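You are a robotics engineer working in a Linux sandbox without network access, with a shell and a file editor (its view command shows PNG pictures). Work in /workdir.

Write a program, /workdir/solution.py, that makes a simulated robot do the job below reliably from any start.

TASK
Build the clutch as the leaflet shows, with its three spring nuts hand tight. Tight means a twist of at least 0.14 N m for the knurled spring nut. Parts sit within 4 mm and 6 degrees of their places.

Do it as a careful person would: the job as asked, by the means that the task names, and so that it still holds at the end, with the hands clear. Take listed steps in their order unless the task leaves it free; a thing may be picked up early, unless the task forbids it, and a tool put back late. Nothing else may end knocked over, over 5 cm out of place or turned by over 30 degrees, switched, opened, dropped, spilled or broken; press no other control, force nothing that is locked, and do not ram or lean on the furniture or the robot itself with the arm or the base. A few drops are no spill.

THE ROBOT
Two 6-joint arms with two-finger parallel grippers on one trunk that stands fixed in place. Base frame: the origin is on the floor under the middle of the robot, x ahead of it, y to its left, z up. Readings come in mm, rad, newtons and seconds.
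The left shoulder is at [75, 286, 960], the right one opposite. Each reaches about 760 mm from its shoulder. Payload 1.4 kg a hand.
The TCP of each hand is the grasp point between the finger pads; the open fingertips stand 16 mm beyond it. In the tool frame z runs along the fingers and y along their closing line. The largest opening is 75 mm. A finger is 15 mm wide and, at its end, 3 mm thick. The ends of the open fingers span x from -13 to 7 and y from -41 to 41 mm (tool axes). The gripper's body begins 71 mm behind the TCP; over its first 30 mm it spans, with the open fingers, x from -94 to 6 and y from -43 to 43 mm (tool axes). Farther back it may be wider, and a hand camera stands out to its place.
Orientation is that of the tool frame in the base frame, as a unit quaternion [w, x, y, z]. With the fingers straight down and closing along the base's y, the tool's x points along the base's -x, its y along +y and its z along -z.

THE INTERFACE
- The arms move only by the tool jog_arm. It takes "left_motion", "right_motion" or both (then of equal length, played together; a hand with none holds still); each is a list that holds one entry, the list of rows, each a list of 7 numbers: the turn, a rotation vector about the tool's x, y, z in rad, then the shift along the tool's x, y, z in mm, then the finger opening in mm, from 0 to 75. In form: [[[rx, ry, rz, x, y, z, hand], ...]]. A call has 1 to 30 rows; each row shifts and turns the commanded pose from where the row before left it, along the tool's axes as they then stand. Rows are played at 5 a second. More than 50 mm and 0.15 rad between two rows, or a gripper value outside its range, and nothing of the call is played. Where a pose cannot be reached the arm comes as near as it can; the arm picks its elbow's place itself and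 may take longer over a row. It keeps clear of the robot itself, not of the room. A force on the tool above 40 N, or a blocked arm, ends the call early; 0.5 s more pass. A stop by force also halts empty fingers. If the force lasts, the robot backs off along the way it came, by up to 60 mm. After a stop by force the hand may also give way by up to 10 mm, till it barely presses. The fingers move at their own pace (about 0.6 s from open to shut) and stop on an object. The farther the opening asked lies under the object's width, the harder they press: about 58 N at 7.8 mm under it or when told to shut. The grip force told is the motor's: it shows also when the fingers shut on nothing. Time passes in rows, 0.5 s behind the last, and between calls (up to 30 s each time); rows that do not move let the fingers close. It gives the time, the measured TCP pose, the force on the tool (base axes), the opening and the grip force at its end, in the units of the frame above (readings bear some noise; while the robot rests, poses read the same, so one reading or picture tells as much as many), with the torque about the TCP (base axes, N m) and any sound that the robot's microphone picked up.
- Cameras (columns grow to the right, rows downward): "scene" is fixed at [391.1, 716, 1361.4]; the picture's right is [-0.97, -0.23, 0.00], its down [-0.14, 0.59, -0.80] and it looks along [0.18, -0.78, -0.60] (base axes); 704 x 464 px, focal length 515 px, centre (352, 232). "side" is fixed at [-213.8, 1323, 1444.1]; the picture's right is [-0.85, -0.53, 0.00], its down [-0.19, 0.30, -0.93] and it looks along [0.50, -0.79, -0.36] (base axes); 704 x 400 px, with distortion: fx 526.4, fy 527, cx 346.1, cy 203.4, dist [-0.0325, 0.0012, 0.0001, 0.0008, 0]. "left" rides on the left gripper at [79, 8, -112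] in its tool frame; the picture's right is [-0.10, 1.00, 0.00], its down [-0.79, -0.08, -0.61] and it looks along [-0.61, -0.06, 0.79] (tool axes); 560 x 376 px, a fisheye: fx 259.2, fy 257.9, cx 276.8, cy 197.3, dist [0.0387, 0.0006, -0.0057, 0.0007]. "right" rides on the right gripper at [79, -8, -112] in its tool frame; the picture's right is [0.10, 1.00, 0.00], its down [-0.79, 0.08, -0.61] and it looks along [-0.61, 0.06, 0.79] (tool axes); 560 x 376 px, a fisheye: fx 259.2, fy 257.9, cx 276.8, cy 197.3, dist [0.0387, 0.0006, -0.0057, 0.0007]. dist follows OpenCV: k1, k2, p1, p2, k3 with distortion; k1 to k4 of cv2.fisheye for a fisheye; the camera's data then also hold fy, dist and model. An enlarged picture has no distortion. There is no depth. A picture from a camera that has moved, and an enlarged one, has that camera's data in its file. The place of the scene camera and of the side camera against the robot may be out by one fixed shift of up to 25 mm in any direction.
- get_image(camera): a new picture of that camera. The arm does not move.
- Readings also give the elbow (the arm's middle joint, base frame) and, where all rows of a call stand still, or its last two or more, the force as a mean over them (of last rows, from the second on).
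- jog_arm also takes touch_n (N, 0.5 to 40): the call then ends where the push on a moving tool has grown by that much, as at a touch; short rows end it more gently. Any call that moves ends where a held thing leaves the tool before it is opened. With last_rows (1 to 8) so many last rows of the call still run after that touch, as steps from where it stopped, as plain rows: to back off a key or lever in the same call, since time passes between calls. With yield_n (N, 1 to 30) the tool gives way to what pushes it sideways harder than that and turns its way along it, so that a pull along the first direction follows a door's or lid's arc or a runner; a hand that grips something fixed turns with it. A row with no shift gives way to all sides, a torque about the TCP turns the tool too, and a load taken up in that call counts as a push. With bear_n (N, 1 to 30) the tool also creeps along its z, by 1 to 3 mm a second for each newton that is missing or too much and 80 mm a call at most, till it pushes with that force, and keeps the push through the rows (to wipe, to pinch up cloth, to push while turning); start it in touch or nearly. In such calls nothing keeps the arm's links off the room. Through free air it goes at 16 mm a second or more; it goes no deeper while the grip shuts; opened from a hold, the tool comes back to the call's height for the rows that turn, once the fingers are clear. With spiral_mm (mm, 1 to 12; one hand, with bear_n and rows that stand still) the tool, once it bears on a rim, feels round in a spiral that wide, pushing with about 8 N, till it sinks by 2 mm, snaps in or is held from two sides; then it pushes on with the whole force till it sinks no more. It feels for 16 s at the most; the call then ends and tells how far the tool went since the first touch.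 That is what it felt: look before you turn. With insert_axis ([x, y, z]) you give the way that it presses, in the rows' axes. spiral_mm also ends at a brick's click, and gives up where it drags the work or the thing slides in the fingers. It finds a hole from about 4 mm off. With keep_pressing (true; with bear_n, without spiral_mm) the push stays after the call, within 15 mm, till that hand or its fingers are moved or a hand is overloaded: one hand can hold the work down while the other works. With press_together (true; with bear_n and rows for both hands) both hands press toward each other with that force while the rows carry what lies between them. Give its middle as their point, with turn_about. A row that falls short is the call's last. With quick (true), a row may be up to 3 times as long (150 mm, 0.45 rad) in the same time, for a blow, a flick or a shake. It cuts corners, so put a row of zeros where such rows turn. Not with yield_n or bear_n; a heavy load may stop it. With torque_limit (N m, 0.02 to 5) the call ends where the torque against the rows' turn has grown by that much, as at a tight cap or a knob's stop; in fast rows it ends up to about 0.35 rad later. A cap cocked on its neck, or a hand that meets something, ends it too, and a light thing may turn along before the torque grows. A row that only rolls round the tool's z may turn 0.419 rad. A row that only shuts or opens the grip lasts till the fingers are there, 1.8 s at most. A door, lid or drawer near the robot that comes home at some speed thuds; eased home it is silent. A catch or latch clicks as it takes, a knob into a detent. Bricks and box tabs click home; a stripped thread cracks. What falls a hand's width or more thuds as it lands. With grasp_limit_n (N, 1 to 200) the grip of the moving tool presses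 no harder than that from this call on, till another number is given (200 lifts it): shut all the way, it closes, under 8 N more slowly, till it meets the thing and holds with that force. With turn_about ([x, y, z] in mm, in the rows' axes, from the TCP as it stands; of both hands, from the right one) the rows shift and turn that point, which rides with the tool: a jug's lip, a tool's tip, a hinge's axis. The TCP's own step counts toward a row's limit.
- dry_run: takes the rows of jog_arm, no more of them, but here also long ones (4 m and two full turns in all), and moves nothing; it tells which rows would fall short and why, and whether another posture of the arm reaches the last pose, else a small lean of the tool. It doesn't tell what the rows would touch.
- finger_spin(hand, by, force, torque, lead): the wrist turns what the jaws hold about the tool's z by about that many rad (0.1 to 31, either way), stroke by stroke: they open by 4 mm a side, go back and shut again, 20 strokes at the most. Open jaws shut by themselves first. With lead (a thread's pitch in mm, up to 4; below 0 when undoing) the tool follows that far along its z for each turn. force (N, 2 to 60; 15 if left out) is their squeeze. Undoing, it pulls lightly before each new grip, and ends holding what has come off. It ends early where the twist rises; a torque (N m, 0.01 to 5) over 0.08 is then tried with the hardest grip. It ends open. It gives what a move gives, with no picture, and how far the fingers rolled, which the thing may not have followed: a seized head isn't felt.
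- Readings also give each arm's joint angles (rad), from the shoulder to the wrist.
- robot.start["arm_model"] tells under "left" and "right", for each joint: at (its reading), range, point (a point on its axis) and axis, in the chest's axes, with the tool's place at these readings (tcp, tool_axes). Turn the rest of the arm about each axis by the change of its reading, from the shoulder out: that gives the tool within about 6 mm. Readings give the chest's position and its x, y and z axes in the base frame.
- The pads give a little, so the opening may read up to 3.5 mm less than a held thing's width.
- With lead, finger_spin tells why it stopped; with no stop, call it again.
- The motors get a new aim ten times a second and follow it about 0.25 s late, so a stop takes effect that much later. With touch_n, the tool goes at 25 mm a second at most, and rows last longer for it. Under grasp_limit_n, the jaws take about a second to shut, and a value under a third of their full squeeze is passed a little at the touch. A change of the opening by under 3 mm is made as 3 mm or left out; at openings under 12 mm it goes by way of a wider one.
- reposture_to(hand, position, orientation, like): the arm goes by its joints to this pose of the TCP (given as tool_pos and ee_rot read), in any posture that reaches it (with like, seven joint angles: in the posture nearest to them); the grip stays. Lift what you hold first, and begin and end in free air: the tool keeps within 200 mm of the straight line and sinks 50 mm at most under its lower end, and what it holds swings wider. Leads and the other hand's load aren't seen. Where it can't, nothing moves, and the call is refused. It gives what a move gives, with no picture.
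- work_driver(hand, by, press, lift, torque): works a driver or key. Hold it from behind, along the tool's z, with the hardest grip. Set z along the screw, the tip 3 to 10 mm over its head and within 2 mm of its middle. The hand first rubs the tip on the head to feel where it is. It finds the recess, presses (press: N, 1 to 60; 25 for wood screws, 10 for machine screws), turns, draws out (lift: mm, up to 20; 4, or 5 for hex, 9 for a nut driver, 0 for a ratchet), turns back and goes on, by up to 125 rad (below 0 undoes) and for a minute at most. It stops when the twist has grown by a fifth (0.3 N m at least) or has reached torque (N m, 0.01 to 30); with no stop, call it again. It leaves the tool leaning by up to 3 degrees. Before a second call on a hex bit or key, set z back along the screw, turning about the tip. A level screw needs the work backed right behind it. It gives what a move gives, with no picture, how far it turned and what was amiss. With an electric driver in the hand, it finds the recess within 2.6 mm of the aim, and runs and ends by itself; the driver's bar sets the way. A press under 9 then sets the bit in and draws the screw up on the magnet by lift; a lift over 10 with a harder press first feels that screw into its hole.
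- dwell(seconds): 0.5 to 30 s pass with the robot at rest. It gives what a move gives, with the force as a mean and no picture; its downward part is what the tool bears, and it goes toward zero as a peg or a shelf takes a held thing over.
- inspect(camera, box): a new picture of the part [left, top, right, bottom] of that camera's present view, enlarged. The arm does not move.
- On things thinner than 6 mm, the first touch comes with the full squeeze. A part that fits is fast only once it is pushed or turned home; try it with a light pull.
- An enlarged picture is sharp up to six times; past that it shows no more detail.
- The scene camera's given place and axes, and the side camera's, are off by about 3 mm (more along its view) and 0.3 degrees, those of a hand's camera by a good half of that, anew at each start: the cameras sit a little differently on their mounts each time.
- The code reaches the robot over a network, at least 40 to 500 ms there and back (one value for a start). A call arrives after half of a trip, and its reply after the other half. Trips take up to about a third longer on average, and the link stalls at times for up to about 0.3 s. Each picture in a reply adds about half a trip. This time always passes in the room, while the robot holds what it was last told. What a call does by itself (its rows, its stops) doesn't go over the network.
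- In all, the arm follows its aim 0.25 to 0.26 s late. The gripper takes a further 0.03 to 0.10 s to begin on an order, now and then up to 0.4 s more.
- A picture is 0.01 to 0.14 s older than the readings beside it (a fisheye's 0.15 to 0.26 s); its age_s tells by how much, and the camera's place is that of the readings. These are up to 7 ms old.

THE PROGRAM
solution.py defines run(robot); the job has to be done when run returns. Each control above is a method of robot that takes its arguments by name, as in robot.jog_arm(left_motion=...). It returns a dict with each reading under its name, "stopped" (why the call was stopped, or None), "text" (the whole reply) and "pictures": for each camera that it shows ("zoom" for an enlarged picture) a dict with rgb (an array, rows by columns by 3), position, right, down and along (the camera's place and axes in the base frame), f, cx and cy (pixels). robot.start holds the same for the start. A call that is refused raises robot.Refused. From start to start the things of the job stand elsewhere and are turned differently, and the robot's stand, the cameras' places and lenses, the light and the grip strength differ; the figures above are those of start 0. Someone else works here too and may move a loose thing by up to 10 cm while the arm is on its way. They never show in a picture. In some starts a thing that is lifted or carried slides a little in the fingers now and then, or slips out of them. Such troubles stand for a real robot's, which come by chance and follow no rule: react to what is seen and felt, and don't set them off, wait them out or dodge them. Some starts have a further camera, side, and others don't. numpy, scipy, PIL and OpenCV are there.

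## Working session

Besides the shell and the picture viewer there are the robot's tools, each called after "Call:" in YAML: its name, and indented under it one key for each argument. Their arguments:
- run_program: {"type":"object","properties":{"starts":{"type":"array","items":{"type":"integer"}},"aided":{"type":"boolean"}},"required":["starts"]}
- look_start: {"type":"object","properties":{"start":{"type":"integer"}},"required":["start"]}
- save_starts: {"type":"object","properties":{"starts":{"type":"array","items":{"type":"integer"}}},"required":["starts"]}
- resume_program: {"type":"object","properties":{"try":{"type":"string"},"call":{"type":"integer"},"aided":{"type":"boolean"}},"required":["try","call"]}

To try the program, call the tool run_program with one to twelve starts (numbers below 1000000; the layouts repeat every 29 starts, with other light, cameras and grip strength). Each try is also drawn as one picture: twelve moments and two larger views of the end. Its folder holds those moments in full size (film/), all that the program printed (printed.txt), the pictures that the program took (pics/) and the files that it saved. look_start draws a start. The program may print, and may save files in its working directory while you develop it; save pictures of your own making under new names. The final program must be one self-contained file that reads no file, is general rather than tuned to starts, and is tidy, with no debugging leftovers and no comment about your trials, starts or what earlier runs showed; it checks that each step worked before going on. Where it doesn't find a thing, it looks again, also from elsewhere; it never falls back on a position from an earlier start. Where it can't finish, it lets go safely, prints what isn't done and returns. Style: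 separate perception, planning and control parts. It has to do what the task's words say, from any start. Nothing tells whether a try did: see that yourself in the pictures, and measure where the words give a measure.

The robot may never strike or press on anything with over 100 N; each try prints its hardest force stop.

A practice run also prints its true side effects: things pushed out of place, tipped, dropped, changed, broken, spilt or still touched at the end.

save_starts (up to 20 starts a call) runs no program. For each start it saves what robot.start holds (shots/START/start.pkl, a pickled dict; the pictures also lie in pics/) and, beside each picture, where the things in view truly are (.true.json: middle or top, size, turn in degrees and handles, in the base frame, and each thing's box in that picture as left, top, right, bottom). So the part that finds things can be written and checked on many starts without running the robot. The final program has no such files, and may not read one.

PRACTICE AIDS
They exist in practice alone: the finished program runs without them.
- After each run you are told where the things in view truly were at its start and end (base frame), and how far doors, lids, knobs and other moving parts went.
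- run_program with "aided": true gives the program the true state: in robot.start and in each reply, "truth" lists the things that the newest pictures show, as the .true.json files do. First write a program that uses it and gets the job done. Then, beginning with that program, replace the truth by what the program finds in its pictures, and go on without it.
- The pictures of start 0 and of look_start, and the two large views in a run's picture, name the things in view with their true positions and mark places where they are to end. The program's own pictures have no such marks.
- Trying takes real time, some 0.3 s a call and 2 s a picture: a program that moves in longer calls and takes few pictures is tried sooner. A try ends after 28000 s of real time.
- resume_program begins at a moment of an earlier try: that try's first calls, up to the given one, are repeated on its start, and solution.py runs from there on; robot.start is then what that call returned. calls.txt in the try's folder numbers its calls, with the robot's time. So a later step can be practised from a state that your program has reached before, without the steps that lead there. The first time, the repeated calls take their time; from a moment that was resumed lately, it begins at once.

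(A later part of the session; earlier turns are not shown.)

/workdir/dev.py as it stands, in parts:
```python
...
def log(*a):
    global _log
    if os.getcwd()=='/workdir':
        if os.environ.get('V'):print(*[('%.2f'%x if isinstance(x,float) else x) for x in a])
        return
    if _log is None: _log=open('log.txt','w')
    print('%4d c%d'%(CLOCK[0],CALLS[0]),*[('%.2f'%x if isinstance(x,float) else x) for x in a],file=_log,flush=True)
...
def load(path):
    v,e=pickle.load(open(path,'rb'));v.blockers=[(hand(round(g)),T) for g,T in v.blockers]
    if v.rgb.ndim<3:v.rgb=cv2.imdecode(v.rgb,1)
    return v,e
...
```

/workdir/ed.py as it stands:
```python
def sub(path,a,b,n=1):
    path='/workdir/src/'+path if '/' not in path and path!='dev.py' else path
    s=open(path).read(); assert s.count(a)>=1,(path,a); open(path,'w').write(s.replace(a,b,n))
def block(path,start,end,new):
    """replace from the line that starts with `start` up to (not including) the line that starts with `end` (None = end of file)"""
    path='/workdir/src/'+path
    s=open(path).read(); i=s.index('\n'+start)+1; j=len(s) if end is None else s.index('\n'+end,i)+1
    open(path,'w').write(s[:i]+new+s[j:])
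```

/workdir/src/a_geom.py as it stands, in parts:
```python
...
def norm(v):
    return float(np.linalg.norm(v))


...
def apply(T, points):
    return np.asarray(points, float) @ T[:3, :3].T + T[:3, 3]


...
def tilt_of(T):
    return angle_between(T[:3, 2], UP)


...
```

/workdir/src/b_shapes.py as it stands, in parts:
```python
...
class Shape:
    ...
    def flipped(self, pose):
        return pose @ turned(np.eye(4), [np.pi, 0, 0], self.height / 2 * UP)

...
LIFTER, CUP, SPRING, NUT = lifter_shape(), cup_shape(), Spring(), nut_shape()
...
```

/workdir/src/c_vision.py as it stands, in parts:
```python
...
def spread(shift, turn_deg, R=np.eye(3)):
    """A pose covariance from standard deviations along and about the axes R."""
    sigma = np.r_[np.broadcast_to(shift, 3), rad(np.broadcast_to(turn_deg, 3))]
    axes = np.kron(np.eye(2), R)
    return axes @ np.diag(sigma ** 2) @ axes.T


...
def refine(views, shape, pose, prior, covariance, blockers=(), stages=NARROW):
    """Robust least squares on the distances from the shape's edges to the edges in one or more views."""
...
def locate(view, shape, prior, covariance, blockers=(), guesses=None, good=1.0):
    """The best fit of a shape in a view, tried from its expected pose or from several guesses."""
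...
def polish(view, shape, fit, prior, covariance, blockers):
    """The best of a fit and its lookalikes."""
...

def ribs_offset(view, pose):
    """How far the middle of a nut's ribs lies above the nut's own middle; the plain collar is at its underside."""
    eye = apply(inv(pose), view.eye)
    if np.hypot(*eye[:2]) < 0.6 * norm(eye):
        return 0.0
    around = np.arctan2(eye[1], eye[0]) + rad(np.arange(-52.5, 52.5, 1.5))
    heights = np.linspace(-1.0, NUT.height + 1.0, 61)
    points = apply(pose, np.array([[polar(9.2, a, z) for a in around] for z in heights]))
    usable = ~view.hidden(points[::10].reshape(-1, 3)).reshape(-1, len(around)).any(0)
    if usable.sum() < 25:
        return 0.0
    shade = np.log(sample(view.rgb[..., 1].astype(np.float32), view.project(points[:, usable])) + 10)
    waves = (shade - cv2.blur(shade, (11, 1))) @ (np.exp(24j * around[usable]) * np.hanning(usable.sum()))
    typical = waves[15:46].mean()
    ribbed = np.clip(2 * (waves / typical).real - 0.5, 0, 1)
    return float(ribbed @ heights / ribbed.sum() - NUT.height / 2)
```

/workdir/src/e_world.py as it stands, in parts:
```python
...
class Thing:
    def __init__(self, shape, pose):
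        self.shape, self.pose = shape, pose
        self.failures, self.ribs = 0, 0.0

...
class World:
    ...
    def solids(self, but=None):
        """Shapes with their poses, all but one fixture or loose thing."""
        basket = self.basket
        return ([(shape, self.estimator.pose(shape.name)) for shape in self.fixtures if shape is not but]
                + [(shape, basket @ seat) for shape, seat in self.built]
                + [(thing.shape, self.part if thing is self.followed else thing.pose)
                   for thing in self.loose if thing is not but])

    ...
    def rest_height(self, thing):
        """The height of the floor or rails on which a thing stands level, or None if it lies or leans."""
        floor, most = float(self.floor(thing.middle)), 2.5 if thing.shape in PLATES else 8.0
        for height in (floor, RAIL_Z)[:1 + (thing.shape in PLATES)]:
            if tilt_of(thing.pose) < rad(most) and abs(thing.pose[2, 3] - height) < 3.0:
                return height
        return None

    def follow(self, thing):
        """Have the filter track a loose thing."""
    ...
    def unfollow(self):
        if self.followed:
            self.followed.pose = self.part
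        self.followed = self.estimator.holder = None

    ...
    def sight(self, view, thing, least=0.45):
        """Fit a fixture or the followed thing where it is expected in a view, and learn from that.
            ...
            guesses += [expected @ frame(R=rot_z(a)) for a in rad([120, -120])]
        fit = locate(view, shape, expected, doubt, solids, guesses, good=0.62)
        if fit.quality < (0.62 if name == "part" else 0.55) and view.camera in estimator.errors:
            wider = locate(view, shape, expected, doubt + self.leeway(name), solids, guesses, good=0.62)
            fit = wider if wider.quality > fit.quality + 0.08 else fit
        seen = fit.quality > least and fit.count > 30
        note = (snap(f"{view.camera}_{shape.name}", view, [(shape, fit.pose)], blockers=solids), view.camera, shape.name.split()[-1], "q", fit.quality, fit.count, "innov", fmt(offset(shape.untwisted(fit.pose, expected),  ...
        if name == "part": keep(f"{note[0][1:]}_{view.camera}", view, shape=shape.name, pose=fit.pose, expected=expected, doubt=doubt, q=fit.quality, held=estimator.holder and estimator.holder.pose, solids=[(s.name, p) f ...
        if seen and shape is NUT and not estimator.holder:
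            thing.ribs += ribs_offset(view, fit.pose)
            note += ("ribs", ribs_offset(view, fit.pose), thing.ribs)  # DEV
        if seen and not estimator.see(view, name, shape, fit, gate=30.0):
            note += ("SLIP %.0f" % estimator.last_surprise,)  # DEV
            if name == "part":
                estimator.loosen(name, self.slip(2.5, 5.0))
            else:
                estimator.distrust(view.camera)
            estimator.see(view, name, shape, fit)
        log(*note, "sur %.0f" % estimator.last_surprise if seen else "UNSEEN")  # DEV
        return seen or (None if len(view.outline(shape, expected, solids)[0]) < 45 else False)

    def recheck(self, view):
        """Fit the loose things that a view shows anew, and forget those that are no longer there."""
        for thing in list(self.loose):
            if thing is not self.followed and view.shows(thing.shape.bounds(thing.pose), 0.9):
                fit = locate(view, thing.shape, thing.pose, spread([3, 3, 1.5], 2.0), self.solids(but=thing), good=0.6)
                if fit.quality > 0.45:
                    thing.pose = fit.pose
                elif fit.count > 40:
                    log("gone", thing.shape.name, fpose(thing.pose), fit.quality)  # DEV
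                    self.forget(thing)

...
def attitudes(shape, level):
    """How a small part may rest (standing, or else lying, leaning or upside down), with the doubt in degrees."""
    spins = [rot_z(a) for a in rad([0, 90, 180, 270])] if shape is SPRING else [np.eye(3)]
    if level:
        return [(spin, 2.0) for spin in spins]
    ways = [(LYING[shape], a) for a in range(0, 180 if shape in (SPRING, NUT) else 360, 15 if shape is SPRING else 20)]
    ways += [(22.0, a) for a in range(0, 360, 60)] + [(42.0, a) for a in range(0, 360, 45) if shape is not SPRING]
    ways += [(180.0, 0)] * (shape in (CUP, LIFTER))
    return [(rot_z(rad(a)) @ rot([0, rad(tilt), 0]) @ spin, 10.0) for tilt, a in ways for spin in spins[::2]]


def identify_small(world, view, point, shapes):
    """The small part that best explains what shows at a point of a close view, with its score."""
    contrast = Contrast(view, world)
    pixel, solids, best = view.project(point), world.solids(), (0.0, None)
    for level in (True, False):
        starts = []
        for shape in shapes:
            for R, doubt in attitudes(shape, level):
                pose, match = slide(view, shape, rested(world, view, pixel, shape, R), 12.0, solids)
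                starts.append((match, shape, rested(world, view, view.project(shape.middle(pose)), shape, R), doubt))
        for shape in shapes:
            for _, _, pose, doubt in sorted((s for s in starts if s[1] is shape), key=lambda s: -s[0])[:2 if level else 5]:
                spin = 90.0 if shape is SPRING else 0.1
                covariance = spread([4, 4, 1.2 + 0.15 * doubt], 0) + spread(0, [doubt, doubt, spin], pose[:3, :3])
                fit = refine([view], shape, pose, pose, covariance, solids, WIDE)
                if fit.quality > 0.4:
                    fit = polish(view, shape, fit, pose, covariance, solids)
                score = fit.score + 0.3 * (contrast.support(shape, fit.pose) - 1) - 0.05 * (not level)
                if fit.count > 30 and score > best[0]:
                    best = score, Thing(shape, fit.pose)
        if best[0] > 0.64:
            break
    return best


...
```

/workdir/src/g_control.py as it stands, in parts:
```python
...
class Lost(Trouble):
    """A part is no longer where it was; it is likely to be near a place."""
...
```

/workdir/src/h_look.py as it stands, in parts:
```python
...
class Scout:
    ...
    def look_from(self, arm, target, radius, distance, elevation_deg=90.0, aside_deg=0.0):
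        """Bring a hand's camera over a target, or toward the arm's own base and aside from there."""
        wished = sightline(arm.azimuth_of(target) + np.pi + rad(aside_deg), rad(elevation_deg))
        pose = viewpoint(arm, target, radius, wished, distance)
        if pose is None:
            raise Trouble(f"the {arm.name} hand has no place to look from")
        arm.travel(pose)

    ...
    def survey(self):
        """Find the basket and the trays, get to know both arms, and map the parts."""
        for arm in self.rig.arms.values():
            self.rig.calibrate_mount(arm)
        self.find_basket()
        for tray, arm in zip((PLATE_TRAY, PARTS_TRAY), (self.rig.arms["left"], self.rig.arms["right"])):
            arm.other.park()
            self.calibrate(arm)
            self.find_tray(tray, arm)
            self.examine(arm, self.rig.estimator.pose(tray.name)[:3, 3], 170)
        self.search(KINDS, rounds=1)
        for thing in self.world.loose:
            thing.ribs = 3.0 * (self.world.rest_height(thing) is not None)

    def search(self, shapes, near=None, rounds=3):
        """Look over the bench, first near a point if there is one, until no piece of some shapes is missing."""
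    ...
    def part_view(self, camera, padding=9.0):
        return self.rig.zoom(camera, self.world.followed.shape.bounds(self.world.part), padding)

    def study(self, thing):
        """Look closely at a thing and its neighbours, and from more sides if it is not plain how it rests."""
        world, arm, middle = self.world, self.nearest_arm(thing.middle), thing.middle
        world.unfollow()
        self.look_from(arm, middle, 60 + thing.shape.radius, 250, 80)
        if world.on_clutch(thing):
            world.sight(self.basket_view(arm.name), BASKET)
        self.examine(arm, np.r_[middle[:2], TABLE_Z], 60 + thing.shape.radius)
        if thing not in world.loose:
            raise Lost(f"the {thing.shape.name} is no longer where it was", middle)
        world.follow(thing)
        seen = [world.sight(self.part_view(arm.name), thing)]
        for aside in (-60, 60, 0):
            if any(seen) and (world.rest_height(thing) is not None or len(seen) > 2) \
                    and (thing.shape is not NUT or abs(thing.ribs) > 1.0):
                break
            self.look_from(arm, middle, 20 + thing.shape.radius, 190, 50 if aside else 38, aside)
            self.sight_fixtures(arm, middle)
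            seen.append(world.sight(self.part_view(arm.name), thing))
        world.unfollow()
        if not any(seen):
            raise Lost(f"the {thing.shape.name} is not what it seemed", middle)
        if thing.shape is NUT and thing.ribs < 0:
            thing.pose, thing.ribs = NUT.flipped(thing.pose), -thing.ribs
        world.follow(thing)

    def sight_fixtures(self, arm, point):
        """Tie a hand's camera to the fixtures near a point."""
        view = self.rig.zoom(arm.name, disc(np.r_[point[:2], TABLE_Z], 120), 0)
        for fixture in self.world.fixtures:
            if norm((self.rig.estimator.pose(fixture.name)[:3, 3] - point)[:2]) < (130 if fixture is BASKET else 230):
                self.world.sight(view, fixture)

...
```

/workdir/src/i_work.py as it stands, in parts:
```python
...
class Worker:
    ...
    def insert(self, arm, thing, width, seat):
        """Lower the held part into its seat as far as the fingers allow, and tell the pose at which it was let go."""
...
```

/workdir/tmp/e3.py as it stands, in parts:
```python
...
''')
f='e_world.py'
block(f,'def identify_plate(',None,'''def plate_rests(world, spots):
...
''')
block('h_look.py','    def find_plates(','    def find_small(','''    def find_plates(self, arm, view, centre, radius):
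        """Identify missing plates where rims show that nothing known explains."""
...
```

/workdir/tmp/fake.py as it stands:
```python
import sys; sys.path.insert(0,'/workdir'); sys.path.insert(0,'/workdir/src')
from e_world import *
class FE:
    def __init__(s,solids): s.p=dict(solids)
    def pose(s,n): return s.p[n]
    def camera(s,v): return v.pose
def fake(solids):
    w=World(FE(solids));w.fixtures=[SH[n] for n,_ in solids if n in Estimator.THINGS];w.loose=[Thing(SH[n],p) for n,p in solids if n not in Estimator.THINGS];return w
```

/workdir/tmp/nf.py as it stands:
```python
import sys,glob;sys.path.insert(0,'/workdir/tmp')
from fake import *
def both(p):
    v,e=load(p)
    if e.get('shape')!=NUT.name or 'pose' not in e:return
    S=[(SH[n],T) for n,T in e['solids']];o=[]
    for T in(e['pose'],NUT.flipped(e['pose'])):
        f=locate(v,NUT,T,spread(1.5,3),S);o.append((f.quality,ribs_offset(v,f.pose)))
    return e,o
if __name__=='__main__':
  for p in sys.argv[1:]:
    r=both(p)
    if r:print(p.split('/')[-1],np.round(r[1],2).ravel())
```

```bash
cd /workdir && sed -n 22,185p src/b_shapes.py; sed -n 283,323p src/b_shapes.py; sed -n 408,463p src/b_shapes.py
```

```text
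class Shape:
    """Crease edges (point, tangent, two face normals), upright cylinders, and solid tubes and boxes.

    It looks the same after a turn by its period about z; a round shape has the period 0."""

    def __init__(self, name, height, radius, period=0.0):
        self.name, self.height, self.radius, self.period = name, height, radius, period
        self.creases = np.zeros((0, 4, 3))
        self.coarse = np.zeros(0, bool)
        self.cylinders, self.solids, self.boxes, self.false_turns = [], [], [], []

    def crease(self, points, tangent, first, second, coarse=True):
        rows = np.stack([np.broadcast_to(v, points.shape) for v in (points, tangent, first, second)], 1)
        self.creases = np.vstack([self.creases, rows])
        self.coarse = np.r_[self.coarse, np.full(len(rows), coarse)]

    def line(self, a, b, first, second, n, coarse=True):
        a, b = np.asarray(a, float), np.asarray(b, float)
        self.crease(a + (b - a) * ((np.arange(n) + 0.5) / n)[:, None], unit(b - a), first, second, coarse)

    def arc(self, r, z, outward, upward, n, span=(0.0, 2 * np.pi), centre=(0.0, 0.0, 0.0)):
        a = span[0] + (span[1] - span[0]) * (np.arange(n) + 0.5) / n
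        radial = np.c_[np.cos(a), np.sin(a), 0 * a]
        self.crease(radial * r + z * UP + centre, np.cross(UP, radial), radial * outward, UP * upward)

    def teeth(self, count, radii, widths, phase, z, outward):
        pitch = 2 * np.pi / count
        outline = [(radii[0], -widths[0] / 2), (radii[1], -widths[1] / 2), (radii[1], widths[1] / 2),
                   (radii[0], widths[0] / 2), (radii[0], 1 - widths[0] / 2)]
        for i in range(count):
            corners = [polar(r, phase + (i + part) * pitch, z) for r, part in outline]
            for a, b in zip(corners, corners[1:]):
                self.line(a, b, outward * np.cross(unit(b - a), UP), UP, 1, coarse=False)

    def cylinder(self, r, z0, z1, n, centre=(0.0, 0.0, 0.0)):
        self.cylinders.append((np.asarray(centre), r, z0 + (z1 - z0) * (np.arange(n) + 0.5) / n))

    def solid(self, r0, r1, z0, z1, centre=(0.0, 0.0, 0.0), keep=None):
        self.solids.append((np.asarray(centre), r0, r1, z0, z1, keep))

    def box(self, centre, half_x, half_y, z0, z1, spacing):
        middle, half = np.array([*centre, (z0 + z1) / 2]), np.array([half_x, half_y, (z1 - z0) / 2])
        self.boxes.append((middle, half))
        corners = middle + half * [(1, -1, 1), (1, 1, 1), (-1, 1, 1), (-1, -1, 1)]
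        for a, b in zip(corners, np.roll(corners, -1, 0)):
            self.line(a, b, np.cross(unit(b - a), UP), UP, int(np.ceil(norm(b - a) / spacing)))

    def edges(self, eye):
        """Points, tangents and the coarse flag of the edges that face an eye in the shape's frame."""
        toward = unit(eye - self.creases[:, 0])
        facing = np.einsum("nk,nfk->nf", toward, self.creases[:, 2:]).max(1) > 0.08
        points, tangents, coarse = [self.creases[facing, 0]], [self.creases[facing, 1]], [self.coarse[facing]]
        for centre, r, heights in self.cylinders:
            away = (eye - centre)[:2]
            if norm(away) > 1.5 * r:
                for side in (-1, 1):
                    a = np.arctan2(away[1], away[0]) + side * np.arccos(r / norm(away))
                    points.append(centre + polar(r, a) + heights[:, None] * UP)
                    tangents.append(np.tile(UP, (len(heights), 1)))
                    coarse.append(np.ones(len(heights), bool))
        return np.vstack(points), np.vstack(tangents), np.concatenate(coarse)

    def contains(self, points, margin=0.0):
        """Which points lie in the solids, grown by a margin."""
        inside = np.zeros(points.shape[:-1], bool)
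        near = (points[..., 2] > -margin) & (points[..., 2] < self.height + margin)
        near &= np.hypot(points[..., 0], points[..., 1]) < self.radius + margin
        points = points[near]
        hit = np.zeros(len(points), bool)
        for centre, r0, r1, z0, z1, keep in self.solids:
            r = np.hypot(points[:, 0] - centre[0], points[:, 1] - centre[1])
            k = (points[:, 2] > z0 - margin) & (points[:, 2] < z1 + margin) & (r < r1 + margin)
            if r0:
                k &= r > r0 - margin
            if keep:
                k[k] = keep(points[k], margin)
            hit |= k
        for middle, half in self.boxes:
            hit |= (np.abs(points - middle) < half + margin).all(1)
        inside[near] = hit
        return inside

    def distance(self, points):
        """How far points lie outside the solids; slots, small holes and the room under a plate count as filled."""
        out = np.full(len(points), np.inf)
        for centre, r0, r1, z0, z1, _ in self.solids:
            r = np.hypot(points[:, 0] - centre[0], points[:, 1] - centre[1])
            aside = np.maximum(r - r1, r0 - r) if r0 > 20 else r - r1
            below = z0 - points[:, 2] if r1 < 20 else -np.inf
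            out = np.minimum(out, np.maximum(aside, np.maximum(points[:, 2] - z1, below)))
        for middle, half in self.boxes:
            out = np.minimum(out, (np.abs(points - middle) - half).max(1))
        return out

    def cloud(self):
        """Points on the rims and sides of the solids."""
        points = []
        for centre, r0, r1, z0, z1, _ in self.solids:
            levels = np.linspace(z1, z0, 2 + int((z1 - z0) / 4)) if r1 < 20 else [z1] if z0 else [z1, z0]
            for r, z in itertools.product([r0, r1] if r0 > 20 else [r1], levels):
                a = np.linspace(0, 2 * np.pi, 5 + int(1.6 * r), endpoint=False)
                points.append(centre + np.c_[r * np.cos(a), r * np.sin(a), z + 0 * a])
        for middle, half in self.boxes:
            corners = middle + half * [(1, -1, 1), (1, 1, 1), (-1, 1, 1), (-1, -1, 1)]
            for a, b in zip(corners, np.roll(corners, -1, 0)):
                points.append(np.linspace(a, b, int(norm(b - a) / 4) + 1, endpoint=False))
        return np.vstack(points)

    def pieces(self):
        """Sets of points whose convex hulls make up the boxes and solids."""
        pieces = [middle + half * list(itertools.product((-1, 1), repeat=3)) for middle, half in self.boxes]
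        angles = np.arange(25) * np.pi / 12
        for centre, r0, r1, z0, z1, _ in self.solids:
            hollow = r0 > 20
            for span in zip(angles, angles[1:]) if hollow else [angles]:
                pieces.append(centre + [polar(r, a, z) for r in (r0 * hollow, r1) for a in span for z in (z0, z1)])
        return pieces

    def turns(self):
        """The turns about z that leave the shape as it is, in steps of 10 degrees for a round one."""
        return np.array([frame(R=rot_z(a)) for a in np.arange(0, 2 * np.pi - 1e-6, self.period or rad(10))])

    def ways_up(self, pose):
        """The poses, either end up, that are the same as this one."""
        return [pose]

    def lookalikes(self, pose):
        """Nearby poses that a fit could mistake for this one."""
        return [pose @ frame(R=rot_z(a)) for a in self.false_turns]

    def flipped(self, pose):
        return pose @ turned(np.eye(4), [np.pi, 0, 0], self.height / 2 * UP)

    def untwisted(self, pose, like):
        """A pose of a round shape, with the spin about its axis taken from another pose."""
        return pose if self.period else frame(pose[:3, 3], rot(swing(like[:3, 2], pose[:3, 2])) @ like[:3, :3])

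    def middle(self, pose):
        return apply(pose, [0.0, 0.0, self.height / 2])

    def bounds(self, pose):
        """Points on the two end rims of the cylinder that holds the shape."""
        return apply(pose, [polar(self.radius, a, z) for a in np.arange(16) * np.pi / 8 for z in (0.0, self.height)])

    def hides(self, points, eye):
        """Which points (in the shape's frame) it hides from an eye."""
        rays = unit(eye - points)
        middle = np.array([0.0, 0.0, self.height / 2]) - points
        along = (middle * rays).sum(1)
        half = self.radius ** 2 + self.height ** 2 / 4 - (middle * middle).sum(1) + along ** 2
        crossing = np.flatnonzero((half > 0) & (along + np.sqrt(np.abs(half)) > 1))
        hidden = np.zeros(len(points), bool)
        if len(crossing):
            half, along = np.sqrt(half[crossing]), along[crossing]
            first, last = np.maximum(along - half, 0.7), along + half
            steps = np.linspace(0, 1, 70 if self.radius > 30 else 30) ** 1.4
            t = first[:, None] + (last - first)[:, None] * steps
            hidden[crossing] = self.contains(points[crossing, None] + rays[crossing, None] * t[..., None], -0.25).any(1)
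        return hidden


def turned_shape(name, profile, solids):
    """A round part from its outline (r, z), which runs from the underside outward, up and inward again."""
    profile = np.array(profile, float)
    s = Shape(name, profile[:, 1].max(), profile[:, 0].max())
    for before, (r, z), after in zip(np.roll(profile, 1, 0), profile, np.roll(profile, -1, 0)):
        if r > 0:
            a = np.linspace(0, 2 * np.pi, 36 if r > 6 else 18, endpoint=False)
            radial = np.c_[np.cos(a), np.sin(a), 0 * a]
            faces = [radial * dz - UP * dr for dr, dz in unit([(r, z) - before, after - (r, z)])]
            s.crease(radial * r + z * UP, np.cross(UP, radial), *faces)
            if after[0] == r and after[1] > z:
                s.cylinder(r, z, after[1], 10 if after[1] > z + 3 else 2)
    for solid in solids:
        s.solid(*solid)
    return s


def lifter_shape():
    stem, head, neck, top, tip, bevel = 3.8, 8.0, 13.3, 20.6, 1.0, 0.8
    return turned_shape("clutch lifter", [(0, 0), (stem - tip, 0), (stem, tip), (stem, neck), (head, neck),
                                          (head, top - bevel), (head - bevel, top), (0, top)],
                        [(0, stem, 0.6, neck), (0, head, neck, top - 0.6)])


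def cup_shape():
    body, flange, neck, top, bore, hole, bevel = 10.52, 12.5, 20.5, 22.05, 9.37, 4.17, 0.45
    return turned_shape("spring cup", [(hole, 0), (body - bevel, 0), (body, bevel), (body, neck), (flange, neck),
                                       (flange, top), (bore, top), (bore - 0.5, 1.5), (hole, 1.5)],
                        [(bore, body, 0.3, top), (bore, flange, neck, top), (hole, body, 0.3, 1.5)])


def nut_shape():
    rim, collar, neck, top, hole, sink, bevel, ribs = 9.4, 9.05, 1.53, 13.1, 3.28, 3.77, 0.49, 9.45
    s = turned_shape("knurled spring nut", [(sink, 0), (collar - bevel, 0), (collar, bevel), (collar, neck),
                                            (rim, neck), (rim, top), (hole, top), (hole, 0.4)],
                     [(hole, collar, 0.3, top), (hole, rim, neck, top)])
    s.cylinders = []
    s.cylinder(ribs, neck, top, 10)
    return s


FINGER_END, FINGER_BACK, FINGER_FRONT = 15.5, 7.3, -3.2
PAD = np.array([2.0, 0.0, 11.0])


class Hand:
    """The gripper at one opening, in the tool's frame, as convex pieces that each want some berth."""

    # A piece has two cross sections: z, x from and to, y from and to (for a finger: beyond its inner face).
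    TIP = ((FINGER_END, FINGER_FRONT, FINGER_BACK, 0.0, 2.9), (-10.8, -26.0, 7.5, 0.0, 7.6))
    ROOT = ((-10.8, -26.0, 7.5, 0.3, 7.6), (-62.0, -85.0, 8.0, 2.5, 28.0))
    BODY = (((-60.0, -99.0, 10.0, -44.0, 44.0), (-95.0, -95.0, 10.0, -44.0, 44.0)),
            ((-95.0, -76.0, -12.0, -32.0, 32.0), (-215.0, -76.0, -12.0, -32.0, 32.0)))
    CAMERA = (((-104.0, 66.0, 89.0, -28.0, 28.0), (-124.0, 66.0, 102.5, -28.0, 28.0)),
              ((-112.0, -12.0, 70.0, -14.0, 14.0), (-130.0, -12.0, 70.0, -14.0, 14.0)))
    BERTHS = np.array([0.0, 0.0, 1.0, 1.0, 4.0, 4.0, 4.0, 4.0])

    def __init__(self, gap):
        self.gap = gap
        pieces = [self.piece(sections, side, gap / 2) for sections in (self.TIP, self.ROOT) for side in (-1, 1)]
        pieces += [self.piece(sections) for sections in self.BODY + self.CAMERA]
        self.planes = np.array([self.faces(*piece) for piece in pieces])
        self.corners = np.array([[(x, y, z) for z, *sides in piece for x in sides[:2] for y in sides[2:]]
                                 for piece in pieces])

    @staticmethod
    def piece(sections, side=1, aside=0.0):
        return np.array([[z, x0, x1, *sorted(side * (np.array([y0, y1]) + aside))] for z, x0, x1, y0, y1 in sections])

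    @staticmethod
    def faces(low, high):
        """The outward normals and offsets of a piece's six faces."""
        slope = (high[1:] - low[1:]) / (high[0] - low[0])
        normals = np.array([[0, 0, 1], [0, 0, -1], [-1, 0, slope[0]], [1, 0, -slope[1]], [0, -1, slope[2]],
                            [0, 1, -slope[3]]])
        limits = np.r_[low[0], -high[0], (low[1:] - slope * low[0]) * [-1, 1, -1, 1]]
        return np.c_[normals, limits] / np.linalg.norm(normals, axis=1)[:, None]

    def hides(self, points, eye):
        hidden = np.zeros(len(points), bool)
        for planes in self.planes[:6]:
            outside, rate = points @ planes[:, :3].T - planes[:, 3] - 1.0, (eye - points) @ planes[:, :3].T
            crossing = -outside / np.where(np.abs(rate) < 1e-9, 1e-9, rate)
            hidden |= np.where(rate < 0, crossing, 0).max(1) < np.where(rate >= 0, crossing, 1).min(1)
        return hidden

    def clearance(self, points):
        """How far the nearest of some points stays outside the pieces' berths."""
        planes = self.planes.reshape(-1, 4)
        outside = (planes[:, :3] @ points.T - planes[:, 3:]).reshape(len(self.planes), 6, -1).max(1)
        return float((outside - self.BERTHS[:, None]).min(initial=np.inf))


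@functools.lru_cache(maxsize=None)
def hand(gap):
    return Hand(gap)
```

```bash
cd /workdir && cat > tmp/nf2.py <<'E'
import sys,glob,re,pickle;sys.path.insert(0,'/workdir/tmp')
from nf import *
out=[]
for d in sys.argv[2:]:
    for p in sorted(glob.glob(d+'/views/[0-9]*_*.pkl'),key=lambda p:int(p.split('/')[-1].split('_')[0])):
        if not re.search(r'/\d+_(left|right)\.pkl',p):continue
        v,e=pickle.load(open(p,'rb'))
        if e.get('shape')!=NUT.name or e.get('held') is not None and e.get('held') is not False:continue
        if e['pose'][2,3]>TABLE_Z+60:continue
        v,e=load(p);e,o=both(p)
        eye=apply(inv(e['pose']),v.eye)
        out.append((d,p.split('/')[-1],deg(tilt_of(e['pose'])),deg(np.arctan2(np.hypot(*eye[:2]),eye[2]-6.5)),norm(eye),o[0][0],o[1][0],o[0][1],o[1][1],e['pose'][:3,3]))
pickle.dump(out,open(sys.argv[1],'wb'))
E
ls -d runs/029_* runs/028_* runs/026_* | tr '\n' ' '; (python3 tmp/nf2.py tmp/nfa.pkl runs/029_* & python3 tmp/nf2.py tmp/nfb.pkl runs/028_* runs/026_*; wait) 2>&1 | tail -5
python3 - <<'E'
import pickle,numpy as np
o=pickle.load(open('/workdir/tmp/nfa.pkl','rb'))+pickle.load(open('/workdir/tmp/nfb.pkl','rb'))
print(len(o))
st=[x for x in o if x[2]<10]
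a=np.array([x[2:9] for x in st])
print('standing',len(a))
for lo,hi in((0,20),(20,35),(35,50),(50,70),(70,100)):
    k=(a[:,1]>=lo)&(a[:,1]<hi)
    if k.any():
        d=a[k,3]-a[k,4];print(lo,hi,k.sum(),'dq pct',np.round(np.percentile(d,[0,10,50,90]),2),'ribs',np.round(np.percentile(a[k,5],[0,10,50,90]),2),'ribs flip',np.round(np.percentile(a[k,6],[10,50,90,100]),2))
for x in o:
    if x[2]>=10:print(x[0][5:],x[1],np.round(x[2:9],2),np.round(x[9]))
E
```

```text
runs/026_start116 runs/026_start120 runs/026_start121 runs/026_start122 runs/026_start125 runs/026_start126 runs/026_start127 runs/026_start130 runs/026_start133 runs/026_start135 runs/026_start140 runs/026_start141 runs/028_start155 runs/028_start164 runs/028_start169 runs/028_start200 runs/029_start116 runs/029_start117 runs/029_start120 runs/029_start125 runs/029_start129 runs/029_start130 runs/029_start133 runs/029_start136 runs/029_start141 runs/029_start144 runs/029_start906 runs/029_start907 395
standing 269
0 20 48 dq pct [0.14 0.18 0.21 0.25] ribs [0. 0. 0. 0.] ribs flip [0. 0. 0. 0.]
20 35 19 dq pct [0.17 0.19 0.2  0.22] ribs [0. 0. 0. 0.] ribs flip [0. 0. 0. 0.]
35 50 54 dq pct [0.12 0.14 0.18 0.22] ribs [-0.49  0.    0.68  1.51] ribs flip [-0.84 -0.14  0.29  1.33]
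50 70 104 dq pct [-0.03  0.14  0.19  0.24] ribs [-3.23  0.03  0.82  1.71] ribs flip [-1.48 -0.47  0.42  3.47]
70 100 44 dq pct [0.07 0.16 0.23 0.27] ribs [-3.39  0.23  0.99  1.54] ribs flip [-1.14 -0.09  0.72  2.99]
029_start116 395_right.pkl [ 85.14 100.03 246.27   0.47   0.59  -0.26   0.88] [ 428. -278.  761.]
029_start116 397_right.pkl [8.5480e+01 1.0558e+02 2.8093e+02 4.8000e-01 7.3000e-01 2.8000e-01
 1.0100e+00] [ 431. -277.  749.]
029_start116 399_right.pkl [8.5190e+01 1.0278e+02 2.8005e+02 4.6000e-01 7.2000e-01 8.0000e-02
 8.6000e-01] [ 431. -277.  750.]
029_start116 401_right.pkl [ 85.25 132.79 277.33   0.41   0.64   0.99   0.92] [ 429. -277.  749.]
029_start116 402_right.pkl [ 85.27 113.83 196.24   0.39   0.61   0.25   0.67] [ 429. -277.  753.]
029_start116 403_right.pkl [ 85.76 122.8  164.22   0.41   0.6    0.2    0.63] [ 432. -277.  748.]
029_start116 407_right.pkl [ 85.41 100.4  286.     0.48   0.7    0.44   1.29] [ 431. -277.  747.]
029_start116 409_right.pkl [ 8.5480e+01  1.0600e+02  2.7765e+02  4.8000e-01  7.3000e-01 -7.0000e-02
  1.0500e+00] [ 431. -278.  749.]
029_start116 411_right.pkl [8.5230e+01 1.0269e+02 2.7616e+02 4.6000e-01 7.0000e-01 3.0000e-02
 8.8000e-01] [ 431. -277.  749.]
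029_start116 413_right.pkl [ 85.57 134.16 274.17   0.4    0.64   0.28   0.93] [ 430. -277.  749.]
029_start116 414_right.pkl [ 85.46 114.03 197.94   0.38   0.62   0.2    0.82] [ 429. -278.  753.]
029_start116 415_right.pkl [ 8.7650e+01  1.2497e+02  1.6133e+02  4.0000e-01  5.6000e-01 -1.2000e-01
  8.7000e-01] [ 432. -278.  748.]
029_start116 420_right.pkl [ 85.24 100.26 286.89   0.48   0.71   0.34   1.26] [ 431. -277.  748.]
029_start116 422_right.pkl [ 85.34 105.65 279.08   0.48   0.74   0.59   0.83] [ 431. -277.  749.]
029_start116 424_right.pkl [8.6500e+01 1.0218e+02 2.8231e+02 5.2000e-01 7.3000e-01 1.5000e-01
 8.6000e-01] [ 432. -274.  745.]
029_start116 426_right.pkl [ 91.8  140.28 274.7    0.43   0.62   0.     0.95] [ 431. -277.  748.]
029_start116 427_right.pkl [ 85.12 113.95 196.51   0.4    0.62   0.41   0.69] [ 429. -278.  753.]
029_start116 428_right.pkl [ 85.54 121.98 158.61   0.39   0.6    0.48   0.63] [ 429. -277.  752.]
029_start116 432_right.pkl [ 85.14 100.26 287.16   0.5    0.71   0.5    1.1 ] [ 431. -277.  747.]
029_start116 434_right.pkl [ 85.27 105.63 278.74   0.49   0.73   0.33   1.03] [ 431. -277.  749.]
029_start116 436_right.pkl [ 8.5090e+01  1.0266e+02  2.7533e+02  4.7000e-01  7.1000e-01 -7.0000e-02
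  8.8000e-01] [ 431. -277.  749.]
029_start116 438_right.pkl [ 8.5580e+01  1.3412e+02  2.7383e+02  4.2000e-01  6.3000e-01 -1.1000e-01
  9.5000e-01] [ 430. -277.  749.]
029_start116 439_right.pkl [ 85.33 114.37 198.07   0.42   0.63   0.51   0.75] [ 429. -277.  752.]
029_start116 440_right.pkl [8.7840e+01 1.2474e+02 1.6344e+02 4.1000e-01 6.0000e-01 5.0000e-02
 6.2000e-01] [ 432. -277.  748.]
029_start116 444_right.pkl [8.5520e+01 1.0082e+02 2.8749e+02 5.0000e-01 7.1000e-01 2.8000e-01
 1.0200e+00] [ 431. -277.  746.]
029_start116 446_right.pkl [ 85.65 105.87 278.5    0.48   0.72   0.35   1.  ] [ 431. -277.  749.]
029_start116 448_right.pkl [ 8.5260e+01  1.0298e+02  2.7608e+02  4.6000e-01  7.2000e-01 -1.0000e-02
  8.8000e-01] [ 431. -277.  749.]
029_start116 450_right.pkl [ 8.5780e+01  1.3484e+02  2.7337e+02  4.3000e-01  6.4000e-01 -1.0000e-01
  9.4000e-01] [ 430. -277.  749.]
029_start116 451_right.pkl [ 85.12 114.1  197.2    0.41   0.6    0.63   0.68] [ 429. -277.  753.]
029_start116 452_right.pkl [ 86.84 123.48 161.58   0.4    0.6    0.31   0.74] [ 431. -277.  749.]
029_start116 457_right.pkl [ 85.46 100.45 287.75   0.5    0.71   0.36   1.27] [ 431. -277.  747.]
029_start116 459_right.pkl [ 85.58 105.98 278.61   0.47   0.72   0.4    0.94] [ 431. -278.  749.]
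029_start116 461_right.pkl [ 8.5700e+01  1.0383e+02  2.7646e+02  4.6000e-01  7.2000e-01 -9.0000e-02
  8.8000e-01] [ 431. -277.  749.]
029_start116 463_right.pkl [8.5530e+01 1.3429e+02 2.7437e+02 4.2000e-01 6.5000e-01 9.0000e-02
 8.4000e-01] [ 430. -277.  749.]
029_start116 464_right.pkl [ 85.9  115.42 199.03   0.41   0.62   0.45   0.7 ] [ 430. -278.  750.]
029_start116 465_right.pkl [8.7380e+01 1.2394e+02 1.6361e+02 4.0000e-01 5.9000e-01 1.5000e-01
 7.7000e-01] [ 432. -277.  748.]
029_start116 469_right.pkl [ 85.55 101.13 286.57   0.49   0.7    0.41   1.29] [ 431. -277.  746.]
029_start116 471_right.pkl [8.5610e+01 1.0655e+02 2.7709e+02 4.8000e-01 7.3000e-01 2.0000e-01
 1.2100e+00] [ 431. -277.  749.]
029_start116 473_right.pkl [8.5520e+01 1.0395e+02 2.7554e+02 4.5000e-01 7.2000e-01 2.0000e-02
 8.8000e-01] [ 431. -277.  749.]
029_start116 475_right.pkl [ 9.2240e+01  1.4155e+02  2.7522e+02  4.4000e-01  6.2000e-01 -1.7000e-01
  1.0600e+00] [ 431. -277.  749.]
029_start116 476_right.pkl [ 85.69 114.95 199.15   0.41   0.61   0.42   0.76] [ 430. -278.  751.]
029_start116 477_right.pkl [ 87.15 123.8  163.54   0.4    0.59   0.25   0.83] [ 431. -277.  749.]
029_start116 481_right.pkl [ 85.75 101.14 290.39   0.51   0.7    0.47   1.17] [ 432. -277.  744.]
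029_start116 483_right.pkl [8.5830e+01 1.0596e+02 2.7869e+02 4.8000e-01 7.4000e-01 2.6000e-01
 1.1100e+00] [ 431. -277.  749.]
029_start116 485_right.pkl [8.6140e+01 1.0213e+02 2.8113e+02 5.1000e-01 7.2000e-01 1.9000e-01
 8.9000e-01] [ 432. -274.  746.]
029_start116 487_right.pkl [ 8.6020e+01  1.3470e+02  2.7529e+02  4.4000e-01  6.5000e-01 -6.0000e-02
  9.3000e-01] [ 430. -276.  749.]
029_start116 488_right.pkl [ 85.42 114.32 197.7    0.39   0.65   0.41   0.59] [ 429. -277.  752.]
029_start116 489_right.pkl [ 87.09 123.73 163.25   0.42   0.59   0.54   0.53] [ 432. -278.  749.]
029_start116 494_right.pkl [ 85.44 100.88 286.54   0.5    0.7    0.51   1.04] [ 431. -277.  747.]
029_start116 496_right.pkl [ 85.47 105.84 278.7    0.49   0.73   0.42   0.97] [ 431. -278.  749.]
029_start116 498_right.pkl [8.5320e+01 1.0321e+02 2.7616e+02 4.7000e-01 7.2000e-01 8.0000e-02
 8.8000e-01] [ 430. -277.  749.]
029_start116 500_right.pkl [ 8.5620e+01  1.3454e+02  2.7425e+02  4.3000e-01  6.3000e-01 -1.0000e-01
  1.0000e+00] [ 429. -277.  749.]
029_start116 501_right.pkl [ 85.85 115.3  198.53   0.4    0.62   0.34   0.78] [ 430. -278.  750.]
029_start116 502_right.pkl [ 86.53 123.18 161.78   0.4    0.61   0.36   0.7 ] [ 430. -278.  750.]
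029_start116 506_right.pkl [ 85.51 100.74 288.11   0.5    0.72   0.32   1.15] [ 431. -277.  746.]
029_start116 508_right.pkl [ 85.47 106.28 279.16   0.48   0.74   0.4    1.  ] [ 431. -277.  749.]
029_start116 510_right.pkl [ 8.5290e+01  1.0313e+02  2.7582e+02  4.7000e-01  7.2000e-01 -8.0000e-02
  8.8000e-01] [ 431. -277.  749.]
029_start116 512_right.pkl [8.5540e+01 1.3423e+02 2.7432e+02 4.3000e-01 6.4000e-01 2.0000e-02
 7.9000e-01] [ 430. -277.  749.]
029_start116 513_right.pkl [ 85.41 114.32 197.47   0.38   0.64   0.3    0.71] [ 429. -278.  753.]
029_start116 514_right.pkl [ 86.67 123.76 161.88   0.4    0.59   0.34   0.92] [ 431. -277.  749.]
029_start116 518_right.pkl [ 85.77 101.05 290.17   0.49   0.7    0.33   0.91] [ 432. -277.  744.]
029_start116 520_right.pkl [ 85.58 105.87 277.87   0.49   0.74   0.34   1.07] [ 430. -277.  749.]
029_start116 522_right.pkl [8.6270e+01 1.0201e+02 2.7915e+02 4.9000e-01 7.2000e-01 1.7000e-01
 8.8000e-01] [ 431. -274.  746.]
029_start116 524_right.pkl [ 8.6150e+01  1.3496e+02  2.7410e+02  4.4000e-01  6.2000e-01 -3.0000e-02
  8.9000e-01] [ 430. -277.  749.]
029_start116 525_right.pkl [ 85.28 114.31 197.26   0.44   0.62   0.55   0.46] [ 429. -277.  753.]
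029_start116 526_right.pkl [ 86.49 122.76 162.98   0.41   0.58   0.46   0.5 ] [ 432. -277.  748.]
029_start116 531_right.pkl [8.5520e+01 1.0112e+02 2.8609e+02 4.9000e-01 7.1000e-01 1.5000e-01
 1.1400e+00] [ 431. -277.  746.]
029_start116 533_right.pkl [8.5470e+01 1.0607e+02 2.7830e+02 4.9000e-01 7.4000e-01 1.5000e-01
 1.1900e+00] [ 431. -278.  749.]
029_start116 535_right.pkl [ 8.5220e+01  1.0325e+02  2.7354e+02  4.6000e-01  7.1000e-01 -5.0000e-02
  8.8000e-01] [ 430. -277.  749.]
029_start116 537_right.pkl [ 8.5700e+01  1.3506e+02  2.7345e+02  4.2000e-01  6.4000e-01 -1.5000e-01
  9.9000e-01] [ 430. -277.  749.]
029_start116 538_right.pkl [ 86.07 115.74 199.97   0.43   0.64   0.37   0.79] [ 431. -278.  750.]
029_start116 539_right.pkl [ 86.58 123.15 161.15   0.38   0.61   0.37   0.62] [ 430. -277.  750.]
029_start116 543_right.pkl [ 85.41 100.96 286.99   0.47   0.71   0.45   1.25] [ 431. -277.  747.]
029_start116 545_right.pkl [ 85.49 106.22 277.35   0.47   0.73   0.43   0.95] [ 431. -277.  749.]
029_start116 547_right.pkl [ 8.5350e+01  1.0331e+02  2.7561e+02  4.8000e-01  7.1000e-01 -2.0000e-02
  8.8000e-01] [ 430. -277.  749.]
029_start116 549_right.pkl [8.5700e+01 1.3497e+02 2.7502e+02 4.2000e-01 6.3000e-01 1.1000e-01
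 7.7000e-01] [ 430. -277.  749.]
029_start116 550_right.pkl [ 85.31 114.51 199.9    0.42   0.62   0.37   0.84] [ 430. -277.  751.]
029_start116 551_right.pkl [ 86.13 122.86 162.4    0.39   0.6    0.26   0.77] [ 432. -277.  748.]
029_start116 555_right.pkl [ 85.56 101.25 286.1    0.49   0.71   0.43   1.33] [ 431. -277.  746.]
029_start116 557_right.pkl [ 85.57 106.35 277.15   0.47   0.73   0.45   1.  ] [ 431. -278.  749.]
029_start116 559_right.pkl [8.6290e+01 1.0238e+02 2.8133e+02 5.1000e-01 7.2000e-01 1.7000e-01
 9.0000e-01] [ 432. -273.  746.]
029_start116 561_right.pkl [ 8.6340e+01  1.3555e+02  2.7478e+02  4.3000e-01  6.4000e-01 -9.0000e-02
  9.4000e-01] [ 430. -277.  749.]
029_start116 562_right.pkl [ 85.44 113.75 201.19   0.4    0.64   0.39   0.58] [ 429. -277.  752.]
029_start116 563_right.pkl [ 87.5  123.24 165.45   0.41   0.6    0.89  -0.96] [ 431. -277.  749.]
029_start116 568_right.pkl [ 85.34 101.   286.96   0.49   0.7    0.49   1.11] [ 431. -277.  747.]
029_start116 570_right.pkl [8.5590e+01 1.0624e+02 2.7804e+02 4.6000e-01 7.4000e-01 2.3000e-01
 1.1500e+00] [ 431. -277.  749.]
029_start116 572_right.pkl [8.6060e+01 1.0210e+02 2.8157e+02 5.0000e-01 7.0000e-01 1.2000e-01
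 9.0000e-01] [ 431. -274.  746.]
029_start116 574_right.pkl [8.6370e+01 1.3542e+02 2.7599e+02 4.5000e-01 6.4000e-01 5.0000e-02
 8.6000e-01] [ 430. -276.  749.]
029_start116 575_right.pkl [ 85.32 114.49 198.45   0.39   0.63   0.43   0.66] [ 429. -277.  753.]
029_start116 576_right.pkl [ 86.09 122.18 161.17   0.4    0.58   0.61   0.35] [ 431. -278.  749.]
029_start116 580_right.pkl [ 85.6  101.17 286.65   0.49   0.71   0.46   0.95] [ 431. -277.  747.]
029_start116 582_right.pkl [ 85.58 106.46 277.71   0.48   0.73   0.39   1.01] [ 431. -277.  749.]
029_start116 584_right.pkl [8.5440e+01 1.0395e+02 2.7744e+02 4.6000e-01 7.2000e-01 6.0000e-02
 8.8000e-01] [ 430. -277.  749.]
029_start116 586_right.pkl [ 8.6190e+01  1.3543e+02  2.7525e+02  4.4000e-01  6.4000e-01 -3.0000e-02
  8.7000e-01] [ 430. -277.  748.]
029_start116 587_right.pkl [ 86.46 115.93 201.22   0.4    0.62   0.33   0.7 ] [ 431. -278.  749.]
029_start116 588_right.pkl [ 87.05 123.35 164.04   0.39   0.61   0.38   0.5 ] [ 432. -277.  748.]
029_start133 506_right.pkl [ 90.15  98.07 284.1    0.76   0.55   1.     0.51] [ 536. -119.  750.]
029_start133 508_right.pkl [ 9.022e+01  7.215e+01  2.821e+02  7.300e-01  4.700e-01  1.130e+00
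 -1.900e-01] [ 536. -119.  750.]
029_start133 510_right.pkl [ 89.89 128.03 272.56   0.72   0.53   1.06   0.31] [ 536. -119.  750.]
029_start133 511_right.pkl [ 90.23 107.07 209.88   0.76   0.52   0.84   0.66] [ 536. -118.  749.]
029_start133 512_right.pkl [ 90.26 112.05 166.97   0.76   0.53   0.85  -0.4 ] [ 537. -119.  749.]
029_start133 513_right.pkl [ 90.08 115.32 141.44   0.72   0.5    1.09  -0.65] [ 535. -119.  750.]
029_start136 351_right.pkl [ 17.31  31.14 284.07   0.66   0.47   0.     0.  ] [502. -64. 746.]
029_start136 353_right.pkl [ 17.73  32.74 284.46   0.67   0.5    0.     0.  ] [503. -64. 744.]
029_start136 355_right.pkl [ 1.7980e+01  5.7860e+01  2.8009e+02  5.9000e-01  4.7000e-01  4.0000e-02
 -4.0000e-01] [503. -64. 743.]
029_start136 357_right.pkl [ 17.85  59.73 281.9    0.68   0.44   0.43  -0.55] [503. -64. 743.]
029_start136 358_right.pkl [ 17.07  72.94 179.11   0.56   0.44   1.68  -1.01] [504. -62. 741.]
029_start136 359_right.pkl [ 16.35  87.81 151.98   0.65   0.54   0.47   1.07] [503. -63. 742.]
029_start136 360_right.pkl [1.6650e+01 9.6360e+01 1.4766e+02 5.1000e-01 5.1000e-01 1.3000e-01
 2.7000e-01] [504. -62. 742.]
026_start127 409_right.pkl [ 29.74  16.07 254.81   0.62   0.46   0.     0.  ] [ 439. -374.  750.]
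026_start127 411_right.pkl [ 29.93  39.22 279.4    0.64   0.49   2.19  -0.96] [ 440. -373.  747.]
026_start127 413_right.pkl [ 29.94  27.9  281.76   0.66   0.46   0.     0.  ] [ 440. -374.  746.]
026_start127 414_right.pkl [ 31.33  57.17 182.03   0.63   0.45   0.64  -0.22] [ 440. -373.  745.]
026_start127 415_right.pkl [ 3.1180e+01  6.9010e+01  1.5588e+02  6.4000e-01  4.2000e-01  6.0000e-01
 -1.0000e-01] [ 441. -372.  745.]
026_start127 416_right.pkl [ 3.150e+01  7.544e+01  1.459e+02  3.900e-01  3.700e-01  4.000e-01
 -4.000e-02] [ 441. -373.  743.]
026_start127 418_right.pkl [ 30.98  17.34 289.44   0.46   0.4    0.     0.  ] [ 440. -374.  745.]
026_start127 420_right.pkl [ 3.2050e+01  4.1570e+01  2.7996e+02  4.3000e-01  4.5000e-01 -1.2700e+00
  2.1000e-01] [ 441. -374.  745.]
026_start127 422_right.pkl [ 32.41  27.72 279.18   0.4    0.4    0.     0.  ] [ 439. -373.  746.]
026_start127 423_right.pkl [ 28.08  18.18 188.09   0.41   0.44   0.     0.  ] [ 437. -372.  745.]
026_start127 424_right.pkl [ 30.71  28.87 160.95   0.45   0.46   0.     0.  ] [ 437. -372.  745.]
026_start127 427_right.pkl [9.009e+01 7.530e+01 2.831e+02 7.400e-01 4.800e-01 7.400e-01 1.000e-02] [ 442. -375.  751.]
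026_start127 429_right.pkl [ 9.0550e+01  6.5590e+01  2.7648e+02  7.3000e-01  4.8000e-01  3.6000e-01
 -1.0000e-01] [ 442. -375.  751.]
026_start127 431_right.pkl [ 90.05  78.53 277.66   0.79   0.56   0.81   0.63] [ 442. -376.  749.]
026_start127 432_right.pkl [ 87.93  30.06 171.18   0.63   0.46   0.     0.  ] [ 440. -375.  750.]
026_start127 433_right.pkl [ 88.42  17.02 155.75   0.6    0.43   0.     0.  ] [ 440. -375.  750.]
026_start127 434_right.pkl [ 88.36   8.04 150.33   0.6    0.47   0.     0.  ] [ 440. -376.  750.]
```

```bash
cd /workdir && cat ed.py && python3 - <<'E'
from ed import *
import re
s=open('src/c_vision.py').read();s=s[:s.index('\n\ndef ribs_offset')];open('src/c_vision.py','w').write(s)
sub('e_world.py',"self.failures, self.ribs = 0, 0.0","self.failures = 0")
sub('e_world.py','''        if seen and shape is NUT and not estimator.holder:
            thing.ribs += ribs_offset(view, fit.pose)
            note += ("ribs", ribs_offset(view, fit.pose), thing.ribs)  # DEV
''','')
sub('e_world.py','''    def recheck(self, view):''','''    def check_way_up(self, view):
        """Take the followed nut to lie the other way round if it then fits better; its underside has a plain collar."""
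        nut, doubt = self.followed, self.estimator.doubt(view, "part") + spread(1.0, 2.0)
        fits = [locate(view, NUT, pose, doubt, self.solids(but=nut)) for pose in (self.part, NUT.flipped(self.part))]
        log("way up", fits[0].quality, fits[1].quality)  # DEV
        if fits[1].quality > max(fits[0].quality + 0.08, 0.55):
            self.unfollow()
            nut.pose = NUT.flipped(nut.pose)
            self.follow(nut)

    def recheck(self, view):''')
sub('e_world.py',"range(0, 180 if shape in (SPRING, NUT) else 360, 15 if shape is SPRING else 20)]","(range(0, 180, 15) if shape is SPRING else range(0, 360, 20))]")
sub('e_world.py',"[(180.0, 0)] * (shape in (CUP, LIFTER))","[(180.0, 0)] * (shape is not SPRING)")
sub('e_world.py','''                if fit.quality > 0.4:
                    fit = polish(view, shape, fit, pose, covariance, solids)
''','''                if fit.quality > 0.4:
                    fit = polish(view, shape, fit, pose, covariance, solids)
                if shape is NUT and not level:
                    other = refine([view], NUT, NUT.flipped(fit.pose), NUT.flipped(pose), covariance, solids)
                    fit = other if other.score > fit.score else fit
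''')
sub('h_look.py','''        for thing in self.world.loose:
            thing.ribs = 3.0 * (self.world.rest_height(thing) is not None)
''','')
block('h_look.py','''        seen = [world.sight(self.part_view(arm.name), thing)]''','''    def sight_fixtures(''','''        seen = [self.close_look(arm, thing)]
        for aside in (-60, 60, 0):
            if any(seen) and (world.rest_height(thing) is not None or len(seen) > 2):
                break
            self.look_from(arm, middle, 20 + thing.shape.radius, 190, 50 if aside else 38, aside)
            self.sight_fixtures(arm, middle)
            seen.append(self.close_look(arm, thing))
        world.unfollow()
        if not any(seen):
            raise Lost(f"the {thing.shape.name} is not what it seemed", middle)
        world.follow(thing)

    def close_look(self, arm, thing):
        view = self.part_view(arm.name)
        if view and thing.shape is NUT:
            self.world.check_way_up(view)
        return self.world.sight(view, thing)

''')
E
sed -n '/def study/,/def sight_fixtures/p' src/h_look.py | tail -25; grep -n "lined up" runs/029_start125/log.txt | head -3;  grep -n "CHECKPOINT [67]$" runs/029_start125/log.txt
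```

```text
def sub(path,a,b,n=1):
    path='/workdir/src/'+path if '/' not in path and path!='dev.py' else path
    s=open(path).read(); assert s.count(a)>=1,(path,a); open(path,'w').write(s.replace(a,b,n))
def block(path,start,end,new):
    """replace from the line that starts with `start` up to (not including) the line that starts with `end` (None = end of file)"""
    path='/workdir/src/'+path
    s=open(path).read(); i=s.index('\n'+start)+1; j=len(s) if end is None else s.index('\n'+end,i)+1
    open(path,'w').write(s[:i]+new+s[j:])
        if world.on_clutch(thing):
            world.sight(self.basket_view(arm.name), BASKET)
        self.examine(arm, np.r_[middle[:2], TABLE_Z], 60 + thing.shape.radius)
        if thing not in world.loose:
            raise Lost(f"the {thing.shape.name} is no longer where it was", middle)
        world.follow(thing)
        seen = [self.close_look(arm, thing)]
        for aside in (-60, 60, 0):
            if any(seen) and (world.rest_height(thing) is not None or len(seen) > 2):
                break
            self.look_from(arm, middle, 20 + thing.shape.radius, 190, 50 if aside else 38, aside)
            self.sight_fixtures(arm, middle)
            seen.append(self.close_look(arm, thing))
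        world.unfollow()
        if not any(seen):
            raise Lost(f"the {thing.shape.name} is not what it seemed", middle)
        world.follow(thing)

    def close_look(self, arm, thing):
        view = self.part_view(arm.name)
        if view and thing.shape is NUT:
            self.world.check_way_up(view)
        return self.world.sight(view, thing)

    def sight_fixtures(self, arm, point):
395: 638 c438 TROUBLE the part in the hand cannot be lined up 
498: 880 c647 TROUBLE the part in the hand cannot be lined up 
554:1009 c746 TROUBLE the part in the hand cannot be lined up 
348: 541 c362 CHECKPOINT 6
1156:2375 c1814 CHECKPOINT 7
```

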